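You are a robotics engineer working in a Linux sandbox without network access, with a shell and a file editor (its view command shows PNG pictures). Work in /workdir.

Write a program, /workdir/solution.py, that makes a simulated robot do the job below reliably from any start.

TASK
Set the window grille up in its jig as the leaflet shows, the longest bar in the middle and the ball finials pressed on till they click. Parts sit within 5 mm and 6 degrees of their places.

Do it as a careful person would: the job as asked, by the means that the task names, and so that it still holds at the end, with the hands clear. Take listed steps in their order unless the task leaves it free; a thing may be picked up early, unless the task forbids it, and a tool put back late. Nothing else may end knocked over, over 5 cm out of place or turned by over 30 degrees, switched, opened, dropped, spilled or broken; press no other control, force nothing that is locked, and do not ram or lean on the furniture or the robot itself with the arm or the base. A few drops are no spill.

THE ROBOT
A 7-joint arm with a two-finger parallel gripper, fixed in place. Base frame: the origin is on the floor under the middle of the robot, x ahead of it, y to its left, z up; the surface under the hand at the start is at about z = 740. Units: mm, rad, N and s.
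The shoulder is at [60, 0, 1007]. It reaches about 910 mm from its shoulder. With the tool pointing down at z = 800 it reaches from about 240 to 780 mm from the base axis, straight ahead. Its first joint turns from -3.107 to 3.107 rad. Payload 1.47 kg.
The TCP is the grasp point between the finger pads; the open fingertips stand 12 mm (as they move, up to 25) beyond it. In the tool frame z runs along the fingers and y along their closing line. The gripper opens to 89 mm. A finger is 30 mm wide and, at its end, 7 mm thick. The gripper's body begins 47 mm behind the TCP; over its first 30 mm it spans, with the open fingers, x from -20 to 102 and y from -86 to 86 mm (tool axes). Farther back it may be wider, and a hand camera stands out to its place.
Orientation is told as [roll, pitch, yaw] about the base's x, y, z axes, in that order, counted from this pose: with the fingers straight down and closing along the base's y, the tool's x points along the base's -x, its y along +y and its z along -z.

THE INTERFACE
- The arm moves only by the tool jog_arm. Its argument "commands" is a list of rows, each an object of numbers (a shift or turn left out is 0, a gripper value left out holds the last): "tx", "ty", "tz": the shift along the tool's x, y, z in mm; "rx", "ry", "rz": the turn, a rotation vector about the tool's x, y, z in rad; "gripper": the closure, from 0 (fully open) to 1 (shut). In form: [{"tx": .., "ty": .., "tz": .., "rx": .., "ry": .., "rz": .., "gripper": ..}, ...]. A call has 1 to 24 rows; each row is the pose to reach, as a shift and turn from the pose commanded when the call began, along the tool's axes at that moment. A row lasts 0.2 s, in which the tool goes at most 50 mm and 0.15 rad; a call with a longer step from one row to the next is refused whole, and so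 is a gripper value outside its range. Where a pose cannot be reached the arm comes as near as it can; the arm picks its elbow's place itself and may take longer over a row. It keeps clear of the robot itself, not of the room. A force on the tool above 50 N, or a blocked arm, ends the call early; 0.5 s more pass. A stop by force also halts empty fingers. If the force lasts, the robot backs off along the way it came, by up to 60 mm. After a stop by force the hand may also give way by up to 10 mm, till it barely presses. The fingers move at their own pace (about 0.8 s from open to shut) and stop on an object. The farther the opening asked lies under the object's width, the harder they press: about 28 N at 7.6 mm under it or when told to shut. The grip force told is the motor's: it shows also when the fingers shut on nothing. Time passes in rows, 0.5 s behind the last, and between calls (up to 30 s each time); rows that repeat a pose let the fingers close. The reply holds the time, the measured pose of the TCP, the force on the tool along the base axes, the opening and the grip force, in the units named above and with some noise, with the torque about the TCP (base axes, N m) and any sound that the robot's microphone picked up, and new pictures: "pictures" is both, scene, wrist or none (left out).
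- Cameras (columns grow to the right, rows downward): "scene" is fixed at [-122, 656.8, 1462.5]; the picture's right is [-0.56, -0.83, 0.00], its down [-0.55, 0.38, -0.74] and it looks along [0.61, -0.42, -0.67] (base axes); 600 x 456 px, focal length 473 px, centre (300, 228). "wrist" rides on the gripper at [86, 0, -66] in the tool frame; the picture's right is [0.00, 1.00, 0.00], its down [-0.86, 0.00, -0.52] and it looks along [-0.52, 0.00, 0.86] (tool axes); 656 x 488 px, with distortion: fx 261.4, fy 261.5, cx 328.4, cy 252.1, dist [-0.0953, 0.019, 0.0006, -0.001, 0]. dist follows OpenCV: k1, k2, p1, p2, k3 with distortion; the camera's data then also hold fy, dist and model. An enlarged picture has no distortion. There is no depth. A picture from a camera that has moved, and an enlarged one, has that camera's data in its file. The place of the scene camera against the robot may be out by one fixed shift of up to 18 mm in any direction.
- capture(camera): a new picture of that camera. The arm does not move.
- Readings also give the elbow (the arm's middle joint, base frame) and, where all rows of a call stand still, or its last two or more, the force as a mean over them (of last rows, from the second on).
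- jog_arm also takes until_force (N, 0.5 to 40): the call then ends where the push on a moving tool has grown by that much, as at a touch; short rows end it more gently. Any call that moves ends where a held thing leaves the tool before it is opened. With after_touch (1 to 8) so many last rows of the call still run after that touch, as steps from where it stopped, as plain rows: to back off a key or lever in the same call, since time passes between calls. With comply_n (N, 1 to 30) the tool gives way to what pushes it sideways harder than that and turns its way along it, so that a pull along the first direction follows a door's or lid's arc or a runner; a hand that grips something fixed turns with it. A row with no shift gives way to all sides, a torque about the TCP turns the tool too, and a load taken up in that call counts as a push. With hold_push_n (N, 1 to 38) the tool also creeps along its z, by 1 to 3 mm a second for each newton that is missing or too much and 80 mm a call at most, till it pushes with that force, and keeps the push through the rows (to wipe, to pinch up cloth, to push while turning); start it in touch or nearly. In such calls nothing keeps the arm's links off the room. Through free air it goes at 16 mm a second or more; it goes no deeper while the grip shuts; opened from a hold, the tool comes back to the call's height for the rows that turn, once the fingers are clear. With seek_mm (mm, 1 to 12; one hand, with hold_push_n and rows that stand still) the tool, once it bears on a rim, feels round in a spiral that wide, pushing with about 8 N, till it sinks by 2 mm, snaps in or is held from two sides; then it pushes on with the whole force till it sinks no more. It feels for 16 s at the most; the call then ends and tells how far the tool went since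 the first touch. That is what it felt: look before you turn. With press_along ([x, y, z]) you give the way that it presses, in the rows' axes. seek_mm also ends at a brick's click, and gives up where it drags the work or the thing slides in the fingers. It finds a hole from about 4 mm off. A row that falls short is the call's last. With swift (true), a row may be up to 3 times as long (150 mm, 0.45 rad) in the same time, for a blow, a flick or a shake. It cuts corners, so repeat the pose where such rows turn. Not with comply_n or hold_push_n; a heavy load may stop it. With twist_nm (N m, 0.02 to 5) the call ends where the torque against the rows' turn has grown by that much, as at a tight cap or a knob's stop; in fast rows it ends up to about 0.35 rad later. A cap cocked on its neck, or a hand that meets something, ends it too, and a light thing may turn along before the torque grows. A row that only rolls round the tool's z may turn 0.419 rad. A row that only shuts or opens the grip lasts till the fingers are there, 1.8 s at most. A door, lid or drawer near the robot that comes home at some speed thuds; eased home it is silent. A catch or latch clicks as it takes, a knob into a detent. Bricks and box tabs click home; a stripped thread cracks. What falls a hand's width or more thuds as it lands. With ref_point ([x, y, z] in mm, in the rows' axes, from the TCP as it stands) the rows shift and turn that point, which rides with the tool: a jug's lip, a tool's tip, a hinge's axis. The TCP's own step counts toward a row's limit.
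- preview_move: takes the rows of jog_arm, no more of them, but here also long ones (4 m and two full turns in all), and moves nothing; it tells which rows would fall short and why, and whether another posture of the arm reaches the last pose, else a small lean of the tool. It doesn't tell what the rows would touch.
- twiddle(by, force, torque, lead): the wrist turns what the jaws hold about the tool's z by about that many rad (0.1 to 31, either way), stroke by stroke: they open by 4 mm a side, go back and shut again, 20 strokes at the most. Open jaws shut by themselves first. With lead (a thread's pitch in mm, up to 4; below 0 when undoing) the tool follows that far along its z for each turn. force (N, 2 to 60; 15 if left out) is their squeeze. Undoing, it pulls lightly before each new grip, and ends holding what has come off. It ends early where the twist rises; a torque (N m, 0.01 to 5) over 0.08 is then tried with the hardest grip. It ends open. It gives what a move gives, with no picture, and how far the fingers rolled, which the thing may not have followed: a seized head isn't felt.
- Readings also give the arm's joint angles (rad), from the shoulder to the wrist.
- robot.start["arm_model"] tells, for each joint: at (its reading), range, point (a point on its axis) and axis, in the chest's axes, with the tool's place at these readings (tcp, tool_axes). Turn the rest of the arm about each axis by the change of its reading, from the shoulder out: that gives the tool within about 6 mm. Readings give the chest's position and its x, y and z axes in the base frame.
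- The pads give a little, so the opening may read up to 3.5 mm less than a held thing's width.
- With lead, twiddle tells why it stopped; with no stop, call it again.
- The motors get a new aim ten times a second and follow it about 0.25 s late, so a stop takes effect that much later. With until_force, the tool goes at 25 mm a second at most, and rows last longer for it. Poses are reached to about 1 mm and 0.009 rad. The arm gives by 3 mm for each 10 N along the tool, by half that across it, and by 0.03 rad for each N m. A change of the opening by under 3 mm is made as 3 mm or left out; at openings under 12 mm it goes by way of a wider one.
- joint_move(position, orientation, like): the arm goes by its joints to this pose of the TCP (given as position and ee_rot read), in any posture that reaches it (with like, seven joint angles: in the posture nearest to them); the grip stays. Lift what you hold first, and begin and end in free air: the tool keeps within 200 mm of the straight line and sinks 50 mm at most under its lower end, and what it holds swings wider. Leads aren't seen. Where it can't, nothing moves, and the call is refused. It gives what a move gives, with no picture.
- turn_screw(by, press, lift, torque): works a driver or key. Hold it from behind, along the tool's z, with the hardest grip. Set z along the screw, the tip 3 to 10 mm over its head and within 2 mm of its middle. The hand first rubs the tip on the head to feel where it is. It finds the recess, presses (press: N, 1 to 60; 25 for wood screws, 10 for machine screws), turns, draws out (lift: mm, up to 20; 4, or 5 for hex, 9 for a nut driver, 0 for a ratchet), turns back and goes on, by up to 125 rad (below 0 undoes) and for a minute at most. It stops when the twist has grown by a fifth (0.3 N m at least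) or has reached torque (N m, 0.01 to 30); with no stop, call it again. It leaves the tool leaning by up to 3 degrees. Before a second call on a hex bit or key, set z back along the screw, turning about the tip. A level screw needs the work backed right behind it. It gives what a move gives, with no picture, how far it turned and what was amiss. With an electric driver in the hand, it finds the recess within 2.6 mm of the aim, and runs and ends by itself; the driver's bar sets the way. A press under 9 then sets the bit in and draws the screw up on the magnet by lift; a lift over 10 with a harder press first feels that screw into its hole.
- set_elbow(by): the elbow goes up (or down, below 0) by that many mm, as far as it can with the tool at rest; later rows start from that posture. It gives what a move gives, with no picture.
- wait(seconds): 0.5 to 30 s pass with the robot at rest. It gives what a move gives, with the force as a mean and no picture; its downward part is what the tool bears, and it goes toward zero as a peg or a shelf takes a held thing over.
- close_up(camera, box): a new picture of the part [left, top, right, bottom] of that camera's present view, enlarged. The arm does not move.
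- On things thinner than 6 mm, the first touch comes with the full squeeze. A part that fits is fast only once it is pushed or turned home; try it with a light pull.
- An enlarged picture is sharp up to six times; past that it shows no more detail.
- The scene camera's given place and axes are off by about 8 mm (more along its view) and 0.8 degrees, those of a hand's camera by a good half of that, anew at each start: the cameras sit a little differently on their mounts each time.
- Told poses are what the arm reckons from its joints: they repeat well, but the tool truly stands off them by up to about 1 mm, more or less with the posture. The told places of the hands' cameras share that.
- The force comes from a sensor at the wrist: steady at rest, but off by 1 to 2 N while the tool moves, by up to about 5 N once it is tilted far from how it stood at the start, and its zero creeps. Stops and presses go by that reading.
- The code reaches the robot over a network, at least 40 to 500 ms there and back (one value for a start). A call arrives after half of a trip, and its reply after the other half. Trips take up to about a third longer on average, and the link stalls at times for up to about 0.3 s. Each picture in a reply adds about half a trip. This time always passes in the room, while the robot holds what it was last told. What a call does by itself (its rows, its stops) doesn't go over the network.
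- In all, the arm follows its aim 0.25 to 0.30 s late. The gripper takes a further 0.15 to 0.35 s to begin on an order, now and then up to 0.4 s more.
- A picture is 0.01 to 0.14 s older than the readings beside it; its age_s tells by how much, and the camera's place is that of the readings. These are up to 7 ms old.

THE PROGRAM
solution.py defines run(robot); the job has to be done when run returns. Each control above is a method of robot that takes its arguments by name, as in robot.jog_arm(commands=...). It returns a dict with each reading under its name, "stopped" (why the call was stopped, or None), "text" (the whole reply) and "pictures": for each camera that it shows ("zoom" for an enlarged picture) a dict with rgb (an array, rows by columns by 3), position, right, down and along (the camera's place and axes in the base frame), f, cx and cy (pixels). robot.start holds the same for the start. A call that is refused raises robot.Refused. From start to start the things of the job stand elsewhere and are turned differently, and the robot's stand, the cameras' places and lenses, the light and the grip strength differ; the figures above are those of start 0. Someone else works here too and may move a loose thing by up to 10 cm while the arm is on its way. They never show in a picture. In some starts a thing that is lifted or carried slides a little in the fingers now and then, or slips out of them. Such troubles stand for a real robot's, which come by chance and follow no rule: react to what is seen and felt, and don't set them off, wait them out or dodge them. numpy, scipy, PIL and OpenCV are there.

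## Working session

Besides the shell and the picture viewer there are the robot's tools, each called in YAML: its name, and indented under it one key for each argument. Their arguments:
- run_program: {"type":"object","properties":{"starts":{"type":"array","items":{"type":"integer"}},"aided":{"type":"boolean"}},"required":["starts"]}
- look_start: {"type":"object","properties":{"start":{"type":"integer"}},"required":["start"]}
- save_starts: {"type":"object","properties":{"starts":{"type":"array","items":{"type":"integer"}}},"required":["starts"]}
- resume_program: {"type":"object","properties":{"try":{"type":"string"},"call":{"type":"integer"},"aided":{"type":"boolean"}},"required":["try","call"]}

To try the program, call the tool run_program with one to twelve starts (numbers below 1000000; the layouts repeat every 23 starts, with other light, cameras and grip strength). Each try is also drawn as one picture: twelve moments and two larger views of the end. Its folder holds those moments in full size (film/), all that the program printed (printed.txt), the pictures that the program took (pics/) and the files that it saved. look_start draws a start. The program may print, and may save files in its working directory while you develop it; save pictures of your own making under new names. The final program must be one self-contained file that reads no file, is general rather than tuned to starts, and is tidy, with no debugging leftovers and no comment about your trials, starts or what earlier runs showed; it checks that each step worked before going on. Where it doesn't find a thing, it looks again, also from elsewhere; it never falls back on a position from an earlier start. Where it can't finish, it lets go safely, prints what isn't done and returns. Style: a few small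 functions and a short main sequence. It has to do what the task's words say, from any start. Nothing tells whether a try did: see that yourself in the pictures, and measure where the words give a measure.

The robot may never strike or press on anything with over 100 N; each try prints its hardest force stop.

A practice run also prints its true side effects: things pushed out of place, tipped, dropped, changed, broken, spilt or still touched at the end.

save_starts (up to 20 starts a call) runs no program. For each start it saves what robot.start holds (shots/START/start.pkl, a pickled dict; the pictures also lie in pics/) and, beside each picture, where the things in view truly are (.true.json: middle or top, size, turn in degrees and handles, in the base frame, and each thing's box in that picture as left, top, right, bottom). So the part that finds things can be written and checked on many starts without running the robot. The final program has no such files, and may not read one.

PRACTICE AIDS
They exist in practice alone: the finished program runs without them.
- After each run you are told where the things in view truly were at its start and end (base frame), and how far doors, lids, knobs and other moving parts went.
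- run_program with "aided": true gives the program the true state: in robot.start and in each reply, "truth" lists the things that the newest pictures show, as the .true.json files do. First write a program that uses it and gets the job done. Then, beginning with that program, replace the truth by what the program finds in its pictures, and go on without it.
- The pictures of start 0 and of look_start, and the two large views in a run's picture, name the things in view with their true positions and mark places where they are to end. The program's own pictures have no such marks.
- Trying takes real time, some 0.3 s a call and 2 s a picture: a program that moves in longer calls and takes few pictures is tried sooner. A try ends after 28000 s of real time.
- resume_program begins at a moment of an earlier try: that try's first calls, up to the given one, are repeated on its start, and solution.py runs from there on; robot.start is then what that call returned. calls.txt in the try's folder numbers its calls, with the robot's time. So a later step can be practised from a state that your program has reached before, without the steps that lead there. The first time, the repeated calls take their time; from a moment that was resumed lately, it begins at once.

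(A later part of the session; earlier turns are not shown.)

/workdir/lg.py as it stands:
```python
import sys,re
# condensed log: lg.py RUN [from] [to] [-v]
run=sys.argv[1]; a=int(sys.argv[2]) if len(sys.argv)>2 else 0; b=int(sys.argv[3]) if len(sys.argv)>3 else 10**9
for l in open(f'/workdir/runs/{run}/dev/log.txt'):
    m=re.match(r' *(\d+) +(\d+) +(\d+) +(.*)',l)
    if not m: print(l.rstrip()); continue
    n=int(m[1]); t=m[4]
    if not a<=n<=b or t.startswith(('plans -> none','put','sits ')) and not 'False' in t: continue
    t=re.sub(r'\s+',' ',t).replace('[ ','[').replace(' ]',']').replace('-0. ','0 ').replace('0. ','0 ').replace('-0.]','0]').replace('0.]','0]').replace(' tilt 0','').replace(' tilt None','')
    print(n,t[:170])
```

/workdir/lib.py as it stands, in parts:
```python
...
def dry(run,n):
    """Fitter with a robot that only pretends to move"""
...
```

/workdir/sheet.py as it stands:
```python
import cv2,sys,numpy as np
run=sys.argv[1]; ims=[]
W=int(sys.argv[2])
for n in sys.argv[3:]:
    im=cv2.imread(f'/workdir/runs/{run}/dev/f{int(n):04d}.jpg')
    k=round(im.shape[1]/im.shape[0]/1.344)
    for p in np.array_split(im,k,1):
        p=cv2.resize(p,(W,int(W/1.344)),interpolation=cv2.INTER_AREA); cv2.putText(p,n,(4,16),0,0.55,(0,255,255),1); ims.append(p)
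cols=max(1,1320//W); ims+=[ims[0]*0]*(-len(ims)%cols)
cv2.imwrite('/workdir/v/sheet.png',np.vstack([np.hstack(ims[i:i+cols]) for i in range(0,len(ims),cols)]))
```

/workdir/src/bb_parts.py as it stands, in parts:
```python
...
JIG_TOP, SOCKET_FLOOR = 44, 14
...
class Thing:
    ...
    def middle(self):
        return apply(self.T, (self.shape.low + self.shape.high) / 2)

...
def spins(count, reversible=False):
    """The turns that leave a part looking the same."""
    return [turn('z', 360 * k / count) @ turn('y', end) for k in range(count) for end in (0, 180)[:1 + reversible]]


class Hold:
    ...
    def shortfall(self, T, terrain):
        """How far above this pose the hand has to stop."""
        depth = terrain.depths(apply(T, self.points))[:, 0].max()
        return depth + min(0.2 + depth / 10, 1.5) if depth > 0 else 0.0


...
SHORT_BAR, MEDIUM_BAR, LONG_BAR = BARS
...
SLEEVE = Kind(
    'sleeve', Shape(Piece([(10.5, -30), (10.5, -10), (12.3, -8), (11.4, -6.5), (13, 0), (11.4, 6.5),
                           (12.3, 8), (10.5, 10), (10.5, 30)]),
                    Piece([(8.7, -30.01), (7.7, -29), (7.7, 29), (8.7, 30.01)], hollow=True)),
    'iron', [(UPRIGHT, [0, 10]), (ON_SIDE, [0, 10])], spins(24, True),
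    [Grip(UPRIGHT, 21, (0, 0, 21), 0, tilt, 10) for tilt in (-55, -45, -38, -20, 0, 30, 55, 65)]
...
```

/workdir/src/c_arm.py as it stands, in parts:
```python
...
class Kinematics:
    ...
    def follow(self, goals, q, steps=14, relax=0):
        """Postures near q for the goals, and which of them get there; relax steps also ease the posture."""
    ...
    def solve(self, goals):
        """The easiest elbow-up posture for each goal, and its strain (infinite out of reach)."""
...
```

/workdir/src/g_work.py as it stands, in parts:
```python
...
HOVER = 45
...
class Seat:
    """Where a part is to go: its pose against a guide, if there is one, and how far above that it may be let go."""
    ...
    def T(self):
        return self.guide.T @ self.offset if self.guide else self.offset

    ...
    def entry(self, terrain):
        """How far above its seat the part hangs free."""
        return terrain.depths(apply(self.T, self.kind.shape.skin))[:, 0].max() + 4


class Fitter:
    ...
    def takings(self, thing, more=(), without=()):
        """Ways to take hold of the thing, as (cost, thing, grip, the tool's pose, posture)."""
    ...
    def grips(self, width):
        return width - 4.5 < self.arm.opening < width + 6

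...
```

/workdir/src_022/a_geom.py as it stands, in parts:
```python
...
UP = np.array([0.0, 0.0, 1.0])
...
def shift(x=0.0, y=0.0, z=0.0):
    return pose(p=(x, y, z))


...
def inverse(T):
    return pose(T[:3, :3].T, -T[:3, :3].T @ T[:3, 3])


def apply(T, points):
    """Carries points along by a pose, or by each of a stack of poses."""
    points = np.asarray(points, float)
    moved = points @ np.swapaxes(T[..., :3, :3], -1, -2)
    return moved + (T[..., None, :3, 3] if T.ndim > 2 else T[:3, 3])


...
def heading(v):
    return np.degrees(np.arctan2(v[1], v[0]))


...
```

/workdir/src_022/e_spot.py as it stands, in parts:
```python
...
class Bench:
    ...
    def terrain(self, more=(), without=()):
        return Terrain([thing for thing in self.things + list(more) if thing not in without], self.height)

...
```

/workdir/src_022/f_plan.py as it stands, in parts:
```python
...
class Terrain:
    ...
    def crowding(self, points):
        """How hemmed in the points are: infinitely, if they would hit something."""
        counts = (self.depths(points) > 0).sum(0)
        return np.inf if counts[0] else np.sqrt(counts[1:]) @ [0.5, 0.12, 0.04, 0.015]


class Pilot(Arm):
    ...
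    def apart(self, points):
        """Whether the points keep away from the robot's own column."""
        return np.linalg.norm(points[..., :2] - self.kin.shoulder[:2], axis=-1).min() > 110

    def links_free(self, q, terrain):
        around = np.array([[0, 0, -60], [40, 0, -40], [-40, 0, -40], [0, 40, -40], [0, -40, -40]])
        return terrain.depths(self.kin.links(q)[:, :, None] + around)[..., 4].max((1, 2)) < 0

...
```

run_program:
  starts: [9,10,11,2,3]
  aided: true

```text
start 9: the program ran to its end; ended at 2368 s after 1348 calls; force stops 0; side effects: none; picture: runs/023_start9/film.png
truly, at the start (base frame, mm): punched rail middle [500.0, -330.0, 766.0], turned -90.0 degrees; punched rail middle [565.0, -329.0, 766.0], turned -91.0 degrees; punched rail middle [610.0, -330.0, 766.0], turned -90.0 degrees; short square bar middle [605.0, 229.0, 844.0], turned -90.0 degrees; medium square bar middle [605.0, 373.0, 857.0], turned -90.0 degrees; long square bar middle [605.0, 421.0, 869.0], turned -90.0 degrees; medium square bar middle [605.0, 325.0, 857.0], turned -90.0 degrees; short square bar middle [605.0, 277.0, 844.0], turned -90.0 degrees; knuckled sleeve middle [590.0, 484.0, 770.0], turned -173.0 degrees; knuckled sleeve middle [312.0, 261.0, 770.0], turned 63.0 degrees; knuckled sleeve middle [568.0, 353.0, 770.0], turned 41.0 degrees; scroll ring middle [497.0, 247.0, 763.0], turned -29.0 degrees; scroll ring middle [441.0, 69.0, 763.0], turned 123.0 degrees; scroll ring middle [322.0, 45.0, 763.0], turned 101.0 degrees; scroll ring middle [697.0, 139.0, 763.0], turned -22.0 degrees; ball finial middle [396.0, -120.0, 750.0], turned -87.0 degrees
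truly, at the end (base frame, mm): punched rail middle [510.0, 1.0, 788.0], turned -90.0 degrees; punched rail middle [565.0, -329.0, 766.0], turned -91.0 degrees; punched rail middle [610.0, -330.0, 766.0], turned -90.0 degrees; short square bar middle [510.0, -116.0, 844.0], turned -180.0 degrees; medium square bar middle [510.0, 58.0, 857.0], turned 180.0 degrees; long square bar middle [510.0, 0.0, 869.0], turned 90.0 degrees; medium square bar middle [510.0, -58.0, 857.0], turned -180.0 degrees; short square bar middle [510.0, 116.0, 844.0], turned 180.0 degrees; knuckled sleeve middle [479.0, 341.0, 770.0], turned -63.0 degrees; knuckled sleeve middle [510.0, -116.0, 822.0], turned -48.0 degrees; knuckled sleeve middle [568.0, 353.0, 770.0], turned 41.0 degrees; scroll ring middle [497.0, 247.0, 763.0], turned -29.0 degrees; scroll ring middle [441.0, 69.0, 763.0], turned 123.0 degrees; scroll ring middle [322.0, 45.0, 763.0], turned 101.0 degrees; scroll ring middle [697.0, 139.0, 763.0], turned -22.0 degrees; ball finial middle [396.0, -120.0, 750.0], turned -87.0 degrees
Trying again: the long bar does not go in.
Stopped, as a sleeve could not be set in its place. Not mounted: 5 x finial, 2 x rail, 4 x ring, 2 x sleeve.

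start 10: the program ran to its end; ended at 2578 s after 1365 calls; force stops 0; side effects: none; picture: runs/023_start10/film.png
truly, at the start (base frame, mm): punched rail middle [500.0, -480.0, 766.0], turned -90.0 degrees; punched rail middle [560.0, -481.0, 766.0], turned -92.0 degrees; punched rail middle [610.0, -480.0, 766.0], turned -90.0 degrees; short square bar middle [605.0, 79.0, 844.0], turned -90.0 degrees; medium square bar middle [605.0, 223.0, 857.0], turned -90.0 degrees; long square bar middle [605.0, 271.0, 869.0], turned -90.0 degrees; medium square bar middle [605.0, 175.0, 857.0], turned -90.0 degrees; short square bar middle [605.0, 127.0, 844.0], turned -90.0 degrees; knuckled sleeve middle [747.0, -76.0, 770.0], turned 68.0 degrees; knuckled sleeve middle [609.0, -8.0, 770.0], turned 64.0 degrees; knuckled sleeve middle [332.0, 229.0, 770.0], turned 144.0 degrees; scroll ring middle [475.0, 337.0, 763.0], turned -162.0 degrees; scroll ring middle [402.0, 194.0, 775.0], turned 19.0 degrees; scroll ring middle [356.0, -187.0, 763.0], turned 24.0 degrees; scroll ring middle [293.0, 166.0, 763.0], turned 78.0 degrees; ball finial middle [420.0, -294.0, 750.0], turned -79.0 degrees
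truly, at the end (base frame, mm): punched rail middle [510.0, -151.0, 788.0], turned -90.0 degrees; punched rail middle [510.0, -151.0, 856.0], turned 90.0 degrees; punched rail middle [510.0, -152.0, 910.0], turned 90.0 degrees; short square bar middle [510.0, -267.0, 845.0], turned 180.0 degrees; medium square bar middle [510.0, -93.0, 857.0], turned -180.0 degrees; long square bar middle [510.0, -151.0, 870.0], turned -90.0 degrees; medium square bar middle [510.0, -209.0, 857.0], turned -90.0 degrees; short square bar middle [510.0, -35.0, 845.0], turned 180.0 degrees; knuckled sleeve middle [510.0, -34.0, 822.0], turned 16.0 degrees; knuckled sleeve middle [511.0, -150.0, 822.0], turned -159.0 degrees; knuckled sleeve middle [510.0, -266.0, 822.0], turned 17.0 degrees; scroll ring middle [511.0, -238.0, 883.0], turned 89.0 degrees; scroll ring middle [510.0, -180.0, 883.0], turned -90.0 degrees; scroll ring middle [509.0, -122.0, 883.0], turned 89.0 degrees; scroll ring middle [510.0, -63.0, 883.0], turned 90.0 degrees; ball finial middle [510.0, -152.0, 991.0], turned -90.0 degrees
Trying again: dropped for a test.
Trying again: dropped for a test.

start 11: the program ran to its end; ended at 2847 s after 1827 calls; force stops 0; side effects: none; picture: runs/023_start11/film.png
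truly, at the start (base frame, mm): punched rail middle [728.0, 50.0, 766.0], turned -45.0 degrees; punched rail middle [756.0, 81.0, 766.0], turned -45.0 degrees; punched rail middle [798.0, 120.0, 766.0], turned -41.0 degrees; short square bar middle [407.0, 519.0, 844.0], turned -45.0 degrees; medium square bar middle [305.0, 621.0, 857.0], turned -45.0 degrees; long square bar middle [271.0, 655.0, 869.0], turned -45.0 degrees; medium square bar middle [339.0, 587.0, 857.0], turned -45.0 degrees; short square bar middle [373.0, 553.0, 844.0], turned -45.0 degrees; knuckled sleeve middle [101.0, 390.0, 770.0], turned 174.0 degrees; knuckled sleeve middle [613.0, 415.0, 770.0], turned -130.0 degrees; knuckled sleeve middle [542.0, 425.0, 770.0], turned 73.0 degrees; scroll ring middle [385.0, 646.0, 763.0], turned -76.0 degrees; scroll ring middle [250.0, 248.0, 763.0], turned -136.0 degrees; scroll ring middle [432.0, 182.0, 763.0], turned 136.0 degrees; scroll ring middle [216.0, 321.0, 763.0], turned -160.0 degrees; ball finial middle [555.0, 368.0, 750.0], turned -167.0 degrees
truly, at the end (base frame, mm): punched rail middle [728.0, 50.0, 766.0], turned -45.0 degrees; punched rail middle [502.0, 290.0, 788.0], turned -45.0 degrees; punched rail middle [798.0, 120.0, 766.0], turned -41.0 degrees; short square bar middle [584.0, 208.0, 844.0], turned -135.0 degrees; medium square bar middle [461.0, 331.0, 857.0], turned -135.0 degrees; long square bar middle [503.0, 291.0, 870.0], turned -45.0 degrees; medium square bar middle [543.0, 249.0, 857.0], turned -135.0 degrees; short square bar middle [420.0, 372.0, 844.0], turned -135.0 degrees; knuckled sleeve middle [584.0, 208.0, 822.0], turned 33.0 degrees; knuckled sleeve middle [503.0, 291.0, 822.0], turned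 -34.0 degrees; knuckled sleeve middle [467.0, 446.0, 752.0], turned -55.0 degrees; scroll ring middle [250.0, 248.0, 763.0], turned -136.0 degrees; scroll ring middle [432.0, 182.0, 763.0], turned 136.0 degrees; scroll ring middle [216.0, 321.0, 763.0], turned -160.0 degrees; ball finial middle [552.0, 0.0, 750.0], turned -63.0 degrees; ball finial middle [682.0, 14.0, 750.0], turned -58.0 degrees
Trying again: dropped for a test.
Trying again: dropped for a test.
Trying again: no sleeve is to be found.
Trying again: no sleeve is to be found.
Trying again: no sleeve is to be found.
Trying again: no sleeve is to be found.

start 2: the program ran to its end; ended at 2401 s after 1268 calls; force stops 0; side effects: none; picture: runs/023_start2/film.png
truly, at the start (base frame, mm): punched rail middle [443.0, -383.0, 766.0], turned -88.0 degrees; punched rail middle [497.0, -381.0, 766.0], turned -92.0 degrees; punched rail middle [552.0, -381.0, 766.0], turned -92.0 degrees; short square bar middle [555.0, 179.0, 844.0], turned -90.0 degrees; medium square bar middle [555.0, 323.0, 857.0], turned -90.0 degrees; long square bar middle [555.0, 371.0, 869.0], turned -90.0 degrees; medium square bar middle [555.0, 275.0, 857.0], turned -90.0 degrees; short square bar middle [555.0, 227.0, 844.0], turned -90.0 degrees; knuckled sleeve middle [396.0, 206.0, 770.0], turned -97.0 degrees; knuckled sleeve middle [419.0, 312.0, 770.0], turned -104.0 degrees; knuckled sleeve middle [258.0, 197.0, 770.0], turned 114.0 degrees; scroll ring middle [516.0, 105.0, 763.0], turned -115.0 degrees; scroll ring middle [552.0, 438.0, 763.0], turned 150.0 degrees; scroll ring middle [427.0, 279.0, 763.0], turned 98.0 degrees; scroll ring middle [251.0, -202.0, 763.0], turned -170.0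 degrees; ball finial middle [291.0, -143.0, 750.0], turned -92.0 degrees
truly, at the end (base frame, mm): punched rail middle [460.0, -51.0, 910.0], turned -90.0 degrees; punched rail middle [460.0, -51.0, 856.0], turned -90.0 degrees; punched rail middle [460.0, -51.0, 788.0], turned -90.0 degrees; short square bar middle [460.0, -166.0, 844.0], turned 180.0 degrees; medium square bar middle [460.0, 8.0, 857.0], turned 180.0 degrees; long square bar middle [460.0, -50.0, 869.0], turned -90.0 degrees; medium square bar middle [460.0, -108.0, 857.0], turned 180.0 degrees; short square bar middle [460.0, 66.0, 844.0], turned 180.0 degrees; knuckled sleeve middle [461.0, -50.0, 822.0], turned -138.0 degrees; knuckled sleeve middle [461.0, 66.0, 822.0], turned -148.0 degrees; knuckled sleeve middle [460.0, -166.0, 822.0], turned 3.0 degrees; scroll ring middle [461.0, 36.0, 883.0], turned -90.0 degrees; scroll ring middle [461.0, -79.0, 883.0], turned 90.0 degrees; scroll ring middle [459.0, -138.0, 883.0], turned -90.0 degrees; scroll ring middle [461.0, -22.0, 883.0], turned -90.0 degrees; ball finial middle [460.0, -50.0, 991.0], turned -5.0 degrees
Trying again: dropped for a test.

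start 3: the program ran to its end; ended at 3169 s after 1656 calls; force stops 0; side effects: none; picture: runs/023_start3/film.png
truly, at the start (base frame, mm): punched rail middle [764.0, 14.0, 766.0], turned -45.0 degrees; punched rail middle [802.0, 51.0, 766.0], turned -46.0 degrees; punched rail middle [841.0, 92.0, 766.0], turned -45.0 degrees; short square bar middle [443.0, 484.0, 844.0], turned -45.0 degrees; medium square bar middle [341.0, 586.0, 857.0], turned -45.0 degrees; long square bar middle [307.0, 619.0, 869.0], turned -45.0 degrees; medium square bar middle [375.0, 552.0, 857.0], turned -45.0 degrees; short square bar middle [409.0, 518.0, 844.0], turned -45.0 degrees; knuckled sleeve middle [147.0, 375.0, 770.0], turned -56.0 degrees; knuckled sleeve middle [635.0, 408.0, 770.0], turned -159.0 degrees; knuckled sleeve middle [390.0, 328.0, 770.0], turned 44.0 degrees; scroll ring middle [140.0, 557.0, 763.0], turned -116.0 degrees; scroll ring middle [396.0, 238.0, 763.0], turned -62.0 degrees; scroll ring middle [242.0, 317.0, 763.0], turned 50.0 degrees; scroll ring middle [382.0, 122.0, 763.0], turned 152.0 degrees; ball finial middle [458.0, 184.0, 750.0], turned 149.0 degrees
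truly, at the end (base frame, mm): punched rail middle [538.0, 255.0, 856.0], turned 135.0 degrees; punched rail middle [538.0, 255.0, 910.0], turned -45.0 degrees; punched rail middle [537.0, 254.0, 788.0], turned 135.0 degrees; short square bar middle [620.0, 173.0, 844.0], turned -135.0 degrees; medium square bar middle [496.0, 296.0, 857.0], turned -135.0 degrees; long square bar middle [537.0, 255.0, 869.0], turned -45.0 degrees; medium square bar middle [578.0, 214.0, 857.0], turned -136.0 degrees; short square bar middle [455.0, 337.0, 844.0], turned -135.0 degrees; knuckled sleeve middle [620.0, 174.0, 822.0], turned 161.0 degrees; knuckled sleeve middle [538.0, 255.0, 822.0], turned -71.0 degrees; knuckled sleeve middle [456.0, 337.0, 822.0], turned -21.0 degrees; scroll ring middle [599.0, 194.0, 883.0], turned 136.0 degrees; scroll ring middle [476.0, 316.0, 883.0], turned 135.0 degrees; scroll ring middle [559.0, 234.0, 883.0], turned -45.0 degrees; scroll ring middle [516.0, 276.0, 883.0], turned -45.0 degrees; ball finial middle [537.0, 255.0, 991.0], turned -87.0 degrees
Trying again: dropped for a test.
Trying again: dropped for a test.
Trying again: dropped for a test.
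Trying again: dropped for a test.
Trying again: the finial is not where it was.
Trying again: the finial does not go in as it is held.
```

```bash
cd /workdir && python an.py 023 | cut -c1-2600
```

```text
## 023_start10
458 DROP short bar lift [273.8 -97.5 234.1] | 461 TROUBLE in put dropped for a test | 465 survey | 579 DROP medium bar way [182.3 -97.3 271.8] | 582 TROUBLE in put dropped for a test | 586 survey | 1159 REFUSED joint_move it found no way there; nothing moved | 1364 end 566 MB t=2577 cpu=309
## 023_start11
365 find_urgent -> [('finial', '[12.1 -91.5 10.4]')] | 395 find_urgent -> [('finial', '[12.2 -92.1 9.9]')] | 410 DROP finial way [419.1 -24.1 287.7] | 411 finial ~ jog_arm None heard: thud z 1027.6 F [0.2, -0.8, -0.7] op 47.9 | 413 TROUBLE in put dropped for a test | 417 survey | 745 DROP sleeve lift [60.8 -124.7 134.8] | 748 TROUBLE in put dropped for a test | 752 survey | 802 survey | 861 reject fit#257 sleeve m=0.13 d=[0.1 0.  | 861 survey | 912 reject fit#261 sleeve m=0.22 d=[-0. -0. | 912 survey | 972 reject fit#265 sleeve m=0.13 d=[0.1 0.  | 975 survey | 1036 reject fit#269 sleeve m=0.22 d=[0. 0.1  REAL | 1036 survey | 1085 survey | 1132 survey | 1182 survey | 1241 reject fit#273 sleeve m=0.13 d=[-0. -0. | 1241 survey | 1289 survey | 1348 reject fit#277 sleeve m=0.18 d=[-0. 0.  | 1348 survey | 1408 reject fit#281 sleeve m=0.15 d=[0. 0.1  | 1408 survey | 1459 survey | 1518 reject fit#285 sleeve m=0.13 d=[-0.1 -0 | 1518 survey | 1566 survey | 1625 reject fit#289 sleeve m=0.13 d=[-0. -0. | 1625 survey | 1676 reject fit#293 sleeve m=0.12 d=[-0.3 1. | 1679 survey | 1732 reject fit#297 sleeve m=0.17 d=[0. 0. - | 1732 survey | 1780 survey | 1827 STOP survey | 1827 end 562 MB t=2846 cpu=383
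## 023_start2
559 DROP long bar way [20.8 -18.7 321.8] | 562 TROUBLE in put dropped for a test | 566 survey | 1082 seek  | 1083 finial ~ jog_arm row 4: it sank and bears z 957.2 F [2.2, -0.3, 3.9] op 22.1 | 1268 end 584 MB t=2400 cpu=293
## 023_start3
356 find_urgent -> [('rail', '[-329.9 -100. 26.3]')] | 372 REFUSED joint_move it found no way there; nothing moved | 707 DROP rail lift [-299.5 10.7 94.6] | 710 TROUBLE in put dropped for a test | 714 survey | 854 DROP ring lift [254.7 161. 123.9] | 857 TROUBLE in put dropped for a test | 861 survey | 1012 DROP ring lift [93.7 108. 123.5] | 1015 TROUBLE in put dropped for a test | 1019 survey | 1191 DROP rail lift [-307.9 -42.8 95.5] | 1194 TROUBLE in put dropped for a test | 1216 survey | 1445 TROUBLE in take the finial is not where it was | 1478 finial hold#370 m=40/43/49/48/50/59 d=[0.2 -0.7 -1.4] r=[-0.1 -39. 3.4] op=22.0  | 1492 finial hold#372 m=38/39/33/28/31/28/26/39/38/43/42/44/33/35/34/35/34/25/33/32/34/5 | 1495 TROUBLE in put the finial does not go in as it is held | 1496 TROUBLE in put the finial does not go in as it is held | 1497 lay_down  | 1655 end 622 MB t=3168 cpu=393
## 023_start9
555 long bar hold#217 m=55/59/59 d=[-2.3 -0.2 -0.7] r=[0.1 1.7 0.] op=10.0 e=[1. -1.4 12 | 585 long bar lower -> False  | 614 long bar lower -> False  | 643 long bar lower -> False  | 647 long bar hold#227 m=58/65/47 d=[-2.2 -0.4 -2.2] r=[-0.3 1.6 -0.1] op=10.0 e=[-1.7 -0 | 672 long bar lower -> False  | 701 long bar lower -> False  | 712 long bar lower -> False  | 713 TROUBLE in put the long bar does not go in | 715 TROUBLE in put the long bar does not go in as it is held | 716 lay_down  | 717 feel_down  | 723 long bar ~ jog_arm None heard: thud z 1017.8 F [0.0, -0.3, 0.0] op 19.7 | 736 reject fit#242 long bar m=0.18 d=[-0.9  |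 736 survey | 1348 TROUBLE in install a sleeve could not be set in its place | 1348 end 575 MB t=2368 cpu=451
```

```bash
cd /workdir && python lg.py 023_start9 525 740 | grep -v "~ jog_arm.*F changed" | cut -c1-130 | head -64; python lg.py 023_start9 545 585 | grep "~" | head -12| cut -c1-100
```

```text
526 hold#211 m=72/70/52 d=[0.2 -0.3 0.4] r=[-0.1 0.2 0] op=10.0 e=[-1.5 0.1 0.7]
529 hold#212 m=59/59/44 d=[0.1 0.2 0.1] r=[0 0.1 0] op=10.0 e=[-1.1 -0.5 0.4]
529 fit#213 rail m=0.51 d=[-0.3 -0.1 -0.2] r=[0 0 0] e=[-0.6 -1. 0.5]
531 lower [57.7 3.4 205.2] yaw -90 tilt 10
532 lower -> True [58. 3.7 204.9] F [-0.4 -0.6 2.3]
541 fit#214 medium bar m=0.66 d=[1.1 0.2 0.3] r=[0.1 0.3 0.1] e=[-0.3 -0.4 0.6]
541 fit#215 medium bar m=0.59 d=[1.2 0.6 0.1] r=[0 0 0] e=[0.4 -0.2 0.4]
541 install ==== long bar [-0.5 0.5 244.]
541 plans -> 18 best 0.2 held [4.5 0 -13.2]
541 take long bar [420.1 -94.4 231.2] yaw -90 tilt 10
547 fit#216 long bar m=0.79 d=[-0.6 -0.3 0] r=[0 -0.1 -0.1] e=[-0.1 -1.2 1.1]
555 hold#217 m=55/59/59 d=[-2.3 -0.2 -0.7] r=[0.1 1.7 0] op=10.0 e=[1. -1.4 12.]
555 take -> op 10.0 held [3.4 0.3 -13.4]
560 hold#218 m=59/66/66 d=[-0.5 0.3 0.3] r=[0 -0.4 0] op=10.0 e=[-0.1 -1. 11.3] tilt 1
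563 hold#219 m=60/60/61 d=[-0.1 -0.1 0] r=[0 0 0] op=10.0 e=[0.2 -0.4 12.8] tilt 1
563 fit#220 rail m=0.54 d=[0.1 0.1 -0.2] r=[0 0 0] e=[-0.6 -0.9 0.3]
565 lower [0 1.1 230.5] yaw -90 tilt 9
585 lower -> False [3.4 0.3 242.4] F [0.8 -1.6 -0.1]
589 hold#221 m=60/62/51 d=[0.1 -0.6 0] r=[-0.7 0.2 -0.1] op=10.0 e=[-2. 0.3 12.5] tilt 1
592 hold#222 m=57/62/62 d=[-1.1 -0.1 0.9] r=[-0.1 1.2 0] op=10.0 e=[-0.2 -0.5 11.6]
592 fit#223 rail m=0.60 d=[-0.3 0.2 -0.2] r=[0 0 0] e=[-0.8 -0.7 0.2]
594 lower [0.4 1.6 231.4] yaw -90 tilt 8
614 lower -> False [2.4 -1.7 242.3] F [-1. -1. 0.5]
618 hold#224 m=64/64/45 d=[0.1 0.3 0.1] r=[-0.2 -0.4 -0.1] op=10.0 e=[-0.1 -1.1 11.9] tilt 1
621 hold#225 m=55/58/47 d=[-0.1 -0.2 1.] r=[0 -0.1 0] op=10.0 e=[-0.7 -0.6 11.]
621 fit#226 rail m=0.60 d=[-0.3 0.4 -0.2] r=[0 0 0.1] e=[-1.1 -0.4 0]
623 lower [-1.2 1.1 232.3] yaw -90 tilt 8
643 lower -> False [2.5 -0.9 243.] F [0 -1.2 0]
647 hold#227 m=58/65/47 d=[-2.2 -0.4 -2.2] r=[-0.3 1.6 -0.1] op=10.0 e=[-1.7 -0.5 13.1]
650 hold#228 m=65/64/62 d=[0 -0.1 0.1] r=[0 0 0] op=10.0 e=[-1.3 -0.5 13.2] tilt 1
650 fit#229 rail m=0.62 d=[0 0.4 -0.2] r=[0 0 0] e=[-1.1 0 -0.2]
652 lower [1.5 -2. 230.3] yaw -90 tilt 7
672 lower -> False [2.8 -2.4 242.9] F [0.1 -2.1 0.2]
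676 hold#230 m=58/63/49 d=[-0.4 0.3 -0.4] r=[0 1.3 0] op=10.0 e=[-1.5 -0.7 13.]
679 hold#231 m=61/61/47 d=[0.1 0 0.1] r=[0 -0.1 0] op=10.0 e=[-1. -0.9 13.7] tilt 1
679 fit#232 rail m=0.61 d=[0.1 0.1 -0.1] r=[0 0 0] e=[-1. -0.9 -0.3]
681 lower [0.2 0.8 229.8] yaw -90 tilt 6
701 lower -> False [0.5 -2.8 242.9] F [-0.4 -1.2 0.3]
705 hold#233 m=65/65/55 d=[-0.2 0 -0.1] r=[0 0.2 0] op=10.0 e=[-1.4 -0.6 12.9]
708 hold#234 m=63/64/45 d=[-0.1 0 -0.1] r=[0 0 0] op=10.0 e=[-1. -0.8 13.1]
708 fit#235 rail m=0.63 d=[-0.1 0 -0.1] r=[0 0 0] e=[-1. -1. -0.5]
710 lower [-0.7 -3.3 229.5] yaw -90 tilt 5
712 lower -> False [-0.6 -8.7 279.4] F [-0.1 -0.4 -1.8]
713 TROUBLE in put the long bar does not go in
713 recover 
715 TROUBLE in put the long bar does not go in as it is held
716 lay_down 
717 feel_down 
723 ~ jog_arm None heard: thud z 1017.8 F [0.0, -0.3, 0.0] op 19.7
724 examine long bar [419.8 -96. 245.1]
736 search moved long bar [-9.8 -48.2 15.7] [-1.1 19.7 6.7]
736 fit#242 long bar m=0.18 d=[-0.9 -0.8 0.5] r=[0.1 -0.2 -0.4] 
736 examine -> False
736 survey 
566 ~ jog_arm row 13: F changed by as z 984.3 F [0.2, -0.5, 0.7] op 10.0
567 ~ jog_arm row 5: F changed by as m z 984.2 F [0.8, -0.1, 0.4] op 10.0
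570 ~ jog_arm row 6: F changed by as m z 984.4 F [0.0, -0.4, 0.5] op 10.0
573 ~ jog_arm row 6: F changed by as m z 984.2 F [0.8, 0.1, -0.4] op 10.0
576 ~ jog_arm row 6: F changed by as m z 984.0 F [0.4, -0.5, 0.1] op 10.0
579 ~ jog_arm row 6: F changed by as m z 983.9 F [0.2, -0.1, 0.4] op 10.0
582 ~ jog_arm row 6: F changed by as m z 984.2 F [-0.2, -0.3, -0.1] op 10.0
585 ~ jog_arm row 6: F changed by as m z 983.9 F [0.8, -1.6, -0.1] op 10.0
```

```bash
cd /workdir && python lg.py 023_start9 737 1120 | grep -v "~ jog_arm.*F changed\|hold#\|search moved" | cut -c1-120 | head -60; python sheet.py 023_start9 440 216 217 218 219
```

```text
793 best -> long bar 0.64/0.43 [473. 442. 751.] long bar 0.27/0.20 [575. -336. 744.]
793 examine long bar [452.2 151.9 8.]
806 fit#246 long bar m=0.63 d=[-0.1 0.1 -0.5] r=[0.1 -0.3 -0.1] e=[0.2 -1. 1.2] tilt 93
806 examine -> True
806 plans -> 2 best 2.3 held [-50.2 0 -23.8]
806 take long bar [448.5 103.1 31.9] yaw -95 tilt 53
812 fit#249 long bar m=0.59 d=[-0.4 0.1 -0.3] r=[0 -0.2 0] e=[-0.2 -1. 1.3] tilt 93
820 take -> op 10.0 held [-50.4 1. -24.4]
829 fit#253 rail m=0.81 d=[1.1 0.1 0.2] r=[0 0 0] e=[0 -0.9 -0.2]
831 lower [0.9 -23.4 192.1] yaw -90 tilt -39
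832 lower -> True [0.4 -23.6 193.1] F [-0.5 -0.5 3.7]
841 fit#254 long bar m=0.65 d=[1.1 -0.7 0.5] r=[0.1 0.3 0] e=[0.3 0 0.8]
841 fit#255 long bar m=0.56 d=[1.5 -0.1 0.1] r=[0 0 0.1] e=[1.2 0.3 0.3]
841 install ==== sleeve [-117.4 1.4 81.4]
841 plans -> 176 best 1.4 held [18.3 0 35.9]
841 take sleeve [267.3 192.4 70.3] yaw -38 tilt -38
847 fit#256 sleeve m=0.55 d=[0.5 0.4 0.1] r=[0.2 -0.4 0] e=[0.7 0.1 1.1]
855 take -> op 21.6 held [18.8 0.1 36.]
865 fit#260 short bar m=0.70 d=[2.5 0.5 -0.1] r=[-0.1 0.6 0] e=[-0.2 -1.3 1.6]
867 lower [-123. -3.7 121.3] yaw -150 tilt -38
870 lower -> True [-122.4 -4.3 121.] F [-1.1 -0.4 1.8]
879 fit#261 sleeve m=0.53 d=[-0.2 0.4 -0.7] r=[0 0.4 0] e=[-0.6 -1. 0.4]
879 fit#262 sleeve m=0.51 d=[-0.8 0.3 -0.1] r=[0 0 0] e=[-1.2 -1.1 1.]
879 install ==== sleeve [0.6 -1.7 80.3]
879 plans -> 3 best 4.2 held [-14.6 0 31.2]
879 plans -> 134 best 0.2 held [9.4 0 38.2]
879 take sleeve [479.8 -81.6 70] yaw -169 tilt -20
886 fit#263 sleeve m=0.52 d=[0.6 -0.4 -0.4] r=[-0.3 0 0] e=[0.7 -0.8 0.8]
894 take -> op 21.6 held [9.1 -0.4 38.]
905 lower [524.3 146.3 70.2] yaw -45 tilt -20
906 lower -> True [525.2 145.8 70.4] F [-0.3 -0.6 0]
909 examine sleeve [520.6 149.4 31.5]
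921 fit#268 sleeve m=0.47 d=[0 0 0] r=[0 0 0] e=[0.4 -0.6 1.2]
921 examine -> True
921 plans -> 2 best 4.2 held [-14.6 0 31.2]
921 plans -> 209 best 0.0 held [0 0 35.5]
921 take sleeve [521.1 148.9 67.1] yaw -30 tilt -0
926 fit#271 sleeve m=0.51 d=[-0.2 -0.2 -0.2] r=[0.3 0 0] e=[0.2 -0.7 1.]
934 take -> op 20.8 held [-1.1 0.5 35.3]
944 lower [341.7 29.3 66.1] yaw -45 tilt -0
945 lower -> True [341.9 28.9 65.7] F [0.3 -0.9 1.9]
948 examine sleeve [340.5 29.6 30.7]
962 fit#276 sleeve m=0.45 d=[0 0 0] r=[0 0 0] e=[0.5 -0.9 1.2]
962 examine -> True
962 plans -> 3 best 4.3 held [-14.6 0 31.2]
962 plans -> 205 best 0.0 held [0 0 35.5]
962 take sleeve [340.6 30 66.2] yaw -45 tilt -0
968 fit#279 sleeve m=0.48 d=[0 0 -0.2] r=[0.1 -0.1 0] e=[0.5 -0.9 0.9]
976 take -> op 20.5 held [-1. 0.3 36.]
986 lower [522.1 149.6 68.] yaw -30 tilt -0
987 lower -> True [522.1 150.1 67.2] F [-0.8 -1.5 1.8]
990 examine sleeve [520.6 149.4 31.5]
1001 fit#284 sleeve m=0.48 d=[0 0 0] r=[0 0 0] e=[0.4 -1.4 1.2]
1001 examine -> True
1001 plans -> 2 best 4.2 held [-14.6 0 31.2]
1001 plans -> 210 best 0.0 held [0 0 35.5]
1001 take sleeve [521.2 149.9 67.1] yaw -30 tilt -0
1006 fit#287 sleeve m=0.50 d=[0.3 0.1 -0.2] r=[0.2 -0.1 0] e=[0.6 -1.3 0.9]
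1014 take -> op 20.5 held [0.2 0.3 35.6]
1024 lower [341.2 29.8 66.6] yaw -45 tilt -0
```

View /workdir/v/sheet.png

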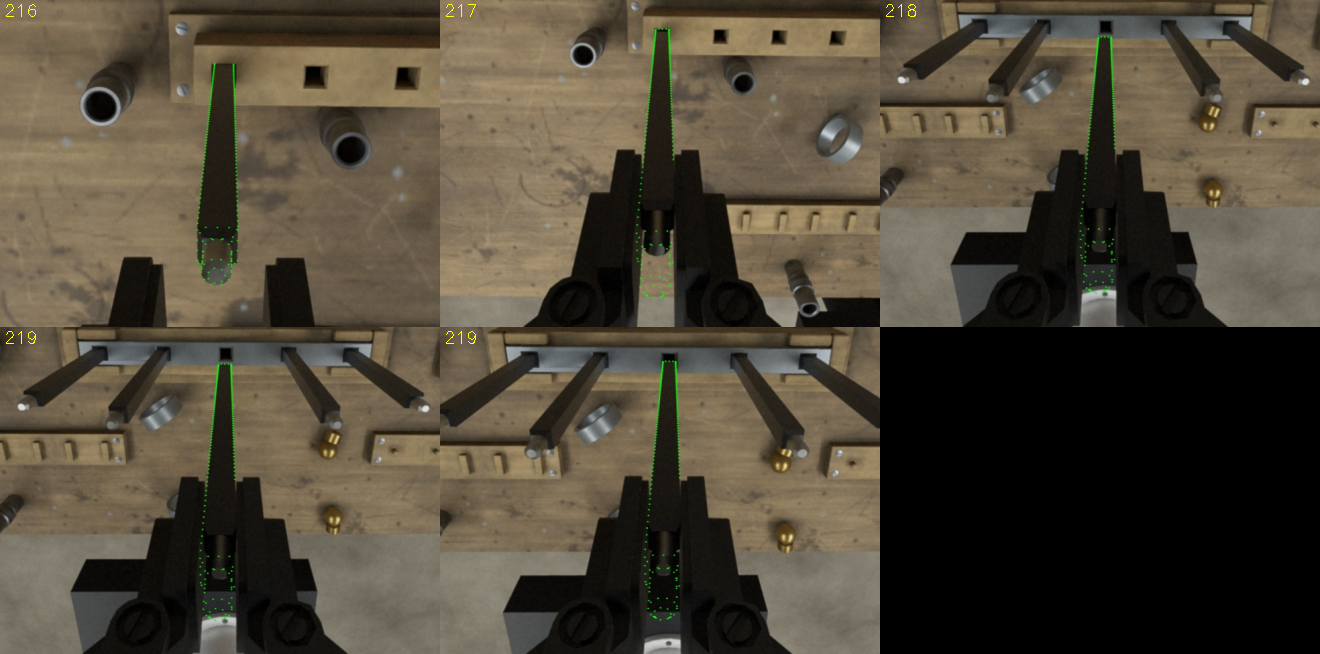

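```bash
cd /workdir && export OMP_NUM_THREADS=1 && cat > t40.py <<'E'
from lib import *
def why(f,seat):
    b=f.bench; terrain=b.terrain(); a=f.arm; entry=seat.entry(terrain); print('entry',entry)
    for g in seat.kind.grips:
        row=[]
        tools=seat.T@seat.kind.spins@inverse(g.held)
        sf=[(g.shortfall(T,terrain),T) for T in tools if T[2,2]<-0.25]
        ok=[shift(z=d)@T for d,T in sf if d<=seat.drop]
        if not sf: continue
        msg=f'held {g.held[:3,3]} tilt {np.degrees(np.arcsin(sf[0][1][2,0])):.0f} min shortfall {min(d for d,_ in sf):.1f} n={len(ok)}'
        if ok:
            ok=np.array(ok); q,s=a.kin.solve(ok); hi=ok.copy(); hi[:,2,3]+=entry+HOVER; qa,r=a.kin.follow(hi,q)
            msg+=f' reach {np.isfinite(s).sum()} above {(r&np.isfinite(s)).sum()} links {(a.links_free(q,terrain)&r&np.isfinite(s)).sum()} apart {sum(a.apart(apply(T,g.points)) for T in ok)} crowd {sum(np.isfinite(terrain.crowding(apply(T,g.points))) for T in ok)}'
        print(msg)
for run,n in (('023_start9',879),):
    f=dry(run,n); b=f.bench
    bar=[t for t in b.mounted if t.kind is LONG_BAR][0]; print(bar.T)
    seat=Seat(SLEEVE,shift(z=bar.shape.low[2]-SOCKET_FLOOR+JIG_TOP+38),bar)
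    why(f,seat)
    for t in b.loose:
        if t.kind is SLEEVE: print(t.place, sorted(set(round(np.degrees(np.arcsin(w[3][2,0]))) for w in f.takings(t))))
    print([(t.kind.name,t.middle.round()) for t in b.things])
E
python t40.py; grep -h -A1 "==== sleeve \[ *-\?[01]\." runs/02*/dev/log.txt | grep plans | cut -c17-80 | sort | uniq -c
```

```text
[[ -0.    -1.    -0.   510.83]
 [  1.    -0.     0.     0.62]
 [ -0.    -0.     1.   984.83]
 [  0.     0.     0.     1.  ]]
entry 197.6164572966194
held [24.71 -0.   29.78] tilt -55 min shortfall 0.0 n=6 reach 3 above 0 links 0 apart 6 crowd 6
held [21.28 -0.   33.76] tilt -45 min shortfall 0.0 n=6 reach 5 above 0 links 0 apart 6 crowd 6
held [18.28 -0.   35.88] tilt -38 min shortfall 0.0 n=2 reach 1 above 0 links 0 apart 2 crowd 2
held [ 9.37 -0.   38.23] tilt -20 min shortfall 75.0 n=0
held [ 0.   -0.   35.48] tilt -0 min shortfall 82.6 n=0
held [-14.45  -0.    37.5 ] tilt 30 min shortfall 69.2 n=0
held [-24.71  -0.    29.78] tilt 55 min shortfall 21.2 n=0
held [-26.89  -0.    25.02] tilt 65 min shortfall 0.0 n=8 reach 2 above 0 links 0 apart 8 crowd 8
held [21.96 -0.    2.19] tilt 40 min shortfall 90.9 n=0
held [23.17 -0.    5.87] tilt 50 min shortfall 73.4 n=0
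held [23.5  -0.    9.18] tilt 60 min shortfall 12.9 n=0
held [23.21 -0.   11.92] tilt 70 min shortfall 12.0 n=0
held [18.14 -0.   26.96] tilt -70 min shortfall 0.0 n=9 reach 1 above 0 links 0 apart 9 crowd 9
held [14.61 -0.   31.18] tilt -60 min shortfall 0.0 n=10 reach 6 above 0 links 0 apart 10 crowd 10
held [10.53 -0.   34.15] tilt -50 min shortfall 0.0 n=8 reach 5 above 0 links 0 apart 8 crowd 8
held [ 6.32 -0.   35.89] tilt -40 min shortfall 0.0 n=6 reach 5 above 0 links 0 apart 6 crowd 6
held [-6.32 -0.   35.89] tilt 40 min shortfall 46.9 n=0
held [-10.53  -0.    34.15] tilt 50 min shortfall 29.4 n=0
held [-14.61  -0.    31.18] tilt 60 min shortfall 0.0 n=10 reach 8 above 2 links 2 apart 10 crowd 10
held [-18.14  -0.    26.96] tilt 70 min shortfall 0.0 n=10 reach 2 above 0 links 0 apart 10 crowd 10
held [-23.21  -0.    11.92] tilt -70 min shortfall 22.8 n=0
held [-23.5   -0.     9.18] tilt -60 min shortfall 12.9 n=0
held [-23.17  -0.     5.87] tilt -50 min shortfall 13.1 n=0
held [-21.96  -0.     2.19] tilt -40 min shortfall 10.1 n=0
[590.07 483.52 771.17] [-55, -45, -38, -20, 30, 55, 65]
[567.74 351.9  770.63] [-55, -45, -38, -20, 0, 30, 55, 65]
[('leaflet', array([ 832., -252.,  874.])), ('jig', array([510.,  -1., 766.])), ('rail rack', array([ 555., -331.,  752.])), ('ring cradle', array([390., 269., 750.])), ('peg board', array([ 390., -291.,  750.])), ('bar rack', array([605., 324., 764.])), ('finial', array([ 395., -120.,  752.])), ('finial', array([ 654., -280.,  752.])), ('finial', array([ 291., -136.,  752.])), ('finial', array([ 455., -343.,  752.])), ('finial', array([ 351., -427.,  751.])), ('rail', array([ 565., -330.,  767.])), ('rail', array([ 610., -330.,  767.])), ('ring', array([697., 138., 764.])), ('ring', array([322.,  44., 762.])), ('ring', array([497.,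 246., 764.])), ('ring', array([441.,  68., 764.])), ('sleeve', array([590., 484., 771.])), ('sleeve', array([568., 352., 771.])), ('rail', array([510.,   0., 788.])), ('short bar', array([ 510., -117.,  846.])), ('short bar', array([510., 115., 845.])), ('medium bar', array([509., -59., 858.])), ('medium bar', array([510.,  58., 857.])), ('long bar', array([511.,   0., 869.])), ('sleeve', array([ 509., -117.,  823.]))]
      1    plans -> 116 best 1.8 held [18.3 -0.  35.9]
      1    plans -> 16 best 2.5 held [24.7 -0.  29.8]
      1    plans -> 31 best 2.3 held [24.7 -0.  29.8]
      1    plans -> 34 best 2.0 held [18.3 -0.  35.9]
      1    plans -> 34 best 3.0 held [24.7 -0.  29.8]
      1    plans -> 39 best 2.0 held [18.3 -0.  35.9]
      1    plans -> 42 best 1.8 held [18.3 -0.  35.9]
      1    plans -> 48 best 2.9 held [21.3 -0.  33.8]
      1    plans -> 50 best 2.3 held [24.7 -0.  29.8]
      1    plans -> 51 best 1.9 held [18.3 -0.  35.9]
      1    plans -> 77 best 2.2 held [18.3 -0.  35.9]
      1    plans -> none
```

```bash
cd /workdir && export OMP_NUM_THREADS=1 && cat > t41.py <<'E'
from lib import *
f=dry('023_start9',879); b=f.bench; a=f.arm
bar=[t for t in b.mounted if t.kind is LONG_BAR][0]
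seat=Seat(SLEEVE,shift(z=bar.shape.low[2]-SOCKET_FLOOR+JIG_TOP+38),bar); terrain=b.terrain()
for g in [SLEEVE.grips[k] for k in (0,1,2,7)]:
    tools=seat.T@seat.kind.spins@inverse(g.held)
    for T in tools:
        if T[2,2]<-0.25 and (d:=g.shortfall(T,terrain))<=4:
            T=shift(z=d)@T; Ts=np.array([shift(z=h)@T for h in (0,120,200,243)]); q,s=a.kin.solve(Ts)
            print(f'tilt {np.degrees(np.arcsin(T[2,0])):.0f} yaw {heading(np.cross(UP,T[:3,1])):.0f}',s.round(1),q[0],q[3])
E
python t41.py
```

```text
tilt -55 yaw 165 [inf 0.5 2.3 inf] [ 0.15 -0.09 -0.1   2.66 -2.4   0.45 -0.42] [ 0.07 -0.62 -0.05  2.64 -0.87  0.34 -2.16]
tilt -55 yaw -180 [inf 1.  4.1 inf] [-0.3  -0.1   0.3   2.65  2.4   0.38  0.06] [-0.19 -0.62  0.25  2.71  0.53  0.17  2.75]
tilt -55 yaw -165 [inf 0.5 2.3 inf] [-0.15 -0.09  0.1   2.66  2.4   0.45  0.41] [-0.07 -0.62  0.05  2.64  0.87  0.34  2.16]
tilt -55 yaw -15 [0.1 inf inf inf] [-0.11  0.96  0.04  1.04  0.14  2.09  0.19] [-0.15  1.1   0.41  0.65  0.06  2.3   0.54]
tilt -55 yaw 0 [0.1 inf inf inf] [ 0.    0.99 -0.    0.98 -0.    2.13  0.  ] [ 0.    1.11 -0.01  0.65 -0.    2.3  -0.  ]
tilt -55 yaw 15 [0.1 inf inf inf] [ 0.11  0.96 -0.04  1.04 -0.14  2.09 -0.19] [ 0.16  1.1  -0.42  0.65 -0.06  2.3  -0.55]
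tilt -45 yaw 165 [1.1 2.2 1.  1. ] [ 0.25  0.1   0.09  2.79  0.81 -0.6   2.87] [ 0.14 -0.62 -0.06  2.53 -0.55  0.54 -2.44]
tilt -45 yaw -180 [inf 3.6 inf inf] [-0.31 -0.02  0.33  2.42  2.4   0.05 -0.05] [-0.31 -0.62  0.3   2.56  0.42  0.46  2.83]
tilt -45 yaw -165 [1.1 2.2 1.  1. ] [-0.25  0.1  -0.09  2.79 -0.81 -0.59 -2.87] [-0.14 -0.62  0.06  2.52  0.55  0.54  2.43]
tilt -45 yaw -15 [0.  0.1 inf inf] [-0.08  0.75  0.01  1.33  0.13  1.84  0.17] [-0.19  0.76  0.27  0.65  0.08  2.3   0.38]
tilt -45 yaw 0 [0.  0.2 inf inf] [ 0.    0.77 -0.    1.29 -0.    1.87  0.  ] [ 0.    0.8  -0.    0.65 -0.    2.3  -0.  ]
tilt -45 yaw 15 [0.  0.1 inf inf] [ 0.09  0.75 -0.01  1.33 -0.13  1.84 -0.17] [ 0.2   0.76 -0.27  0.65 -0.08  2.3  -0.39]
tilt -38 yaw -180 [inf 2.1 1.4 inf] [ 1.42  0.06 -1.2   2.4   2.4  -0.06  0.68] [-0.41 -0.62  0.35  2.45  0.39  0.64  2.85]
tilt -38 yaw 0 [0.  0.  0.5 inf] [ 0.    0.64 -0.    1.47 -0.    1.69  0.  ] [ 0.    0.74 -0.    0.65 -0.    2.3  -0.  ]
tilt 65 yaw 150 [0.6 inf inf inf] [-0.28  1.09  0.17  0.92  0.27  2.2  -2.7 ] [-0.45  1.07  0.89  0.65  0.16  2.3  -2.06]
tilt 65 yaw 165 [inf inf inf inf] [-0.19  1.27  0.28  0.65  0.03  2.3  -2.81] [-0.16  1.23  0.65  0.65  0.06  2.3  -2.37]
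tilt 65 yaw -180 [inf inf inf inf] [-0.1   1.33  0.39  0.65 -0.26  2.3  -2.9 ] [ 0.    1.23  0.25  0.65 -0.1   2.3  -2.9 ]
tilt 65 yaw -165 [inf inf inf inf] [ 0.2   1.27 -0.28  0.65 -0.03  2.3   2.81] [ 0.16  1.23 -0.66  0.65 -0.07  2.3   2.36]
tilt 65 yaw -150 [0.6 inf inf inf] [ 0.29  1.09 -0.17  0.92 -0.27  2.2   2.7 ] [ 0.45  1.07 -0.9   0.65 -0.16  2.3   2.06]
tilt 65 yaw -15 [inf 0.5 2.7 inf] [ 0.3   0.48  0.02  2.83  0.54 -1.2   0.09] [-0.43 -0.62  0.3   2.74 -1.01 -0.04  1.21]
tilt 65 yaw 0 [inf inf  1. inf] [-0.    0.48  0.    2.89  0.   -1.2  -0.  ] [ 0.   -0.62 -0.    2.86 -0.   -0.19 -0.  ]
tilt 65 yaw 15 [inf 0.5 2.7 inf] [-0.29  0.48 -0.02  2.83 -0.54 -1.2  -0.09] [ 0.42 -0.62 -0.29  2.74  1.01 -0.03 -1.22]
```

```bash
cd /workdir && python lg.py 023_start11 730 1040 | grep -v "~ jog_arm.*F changed\|hold#\|search moved" | cut -c1-150 | head -40; python sheet.py 023_start11 440 257 261 269
```

```text
731 fit#252 sleeve m=0.55 d=[0.1 -0.4 0.1] r=[-0.7 0.3 0] e=[1.1 0.8 -1.1]
731 fit#253 sleeve m=0.49 d=[0.2 -0.3 0.1] r=[0 0 0] e=[1.1 0.9 -1.1]
731 install ==== sleeve [116.9 -1.7 81.5]
731 plans -> 19 best 1.5 held [18.3 0 35.9]
731 take sleeve [60.1 -125.4 68.3] yaw -172 tilt -38
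737 fit#254 sleeve m=0.55 d=[-0.4 0.1 0.2] r=[-0.2 -0.3 0] e=[0.4 0.8 -1.4]
745 take -> op 20.6 held [17.8 -0.6 35.8]
745 DROP sleeve lift [60.8 -124.7 134.8]
748 TROUBLE in put dropped for a test
748 recover 
752 survey 
802 best -> 
802 survey 
849 best -> sleeve 0.25/0.20 [63. 846. 762.] sleeve 0.25/0.14 [124. 911. 771.]
849 examine sleeve [703.5 -82.5 21.4]
861 fit#257 sleeve m=0.13 d=[0.1 0 0.2] r=[0.2 -0.2 0] 
861 examine -> False
861 survey 
904 best -> sleeve 0.26/0.24 [151. 932. 761.] sleeve 0.26/0.24 [81. 862. 761.]
904 examine sleeve [702.6 -205.6 20.2]
912 fit#261 sleeve m=0.22 d=[0 0 0] r=[0 0 0] 
912 examine -> False
912 survey 
960 best -> sleeve 0.26/0.20 [72. 854. 761.]
960 examine sleeve [702.9 -94.4 20.7]
972 fit#265 sleeve m=0.13 d=[0.1 0 0.2] r=[0.2 -0.2 -0.1] 
972 examine -> False
972 recover 
975 survey 
1023 best -> sleeve 0.25/0.21 [457. 437. 751.] sleeve 0.27/0.23 [73. 855. 762.]
1023 examine sleeve [136.5 -71.3 11.]
1036 fit#269 sleeve m=0.22 d=[0 0.1 0] r=[0.4 -0.4 0.1] e=[-11.4 -9.8 -2.6] tilt 92
1036 examine -> False
1036 survey 
```

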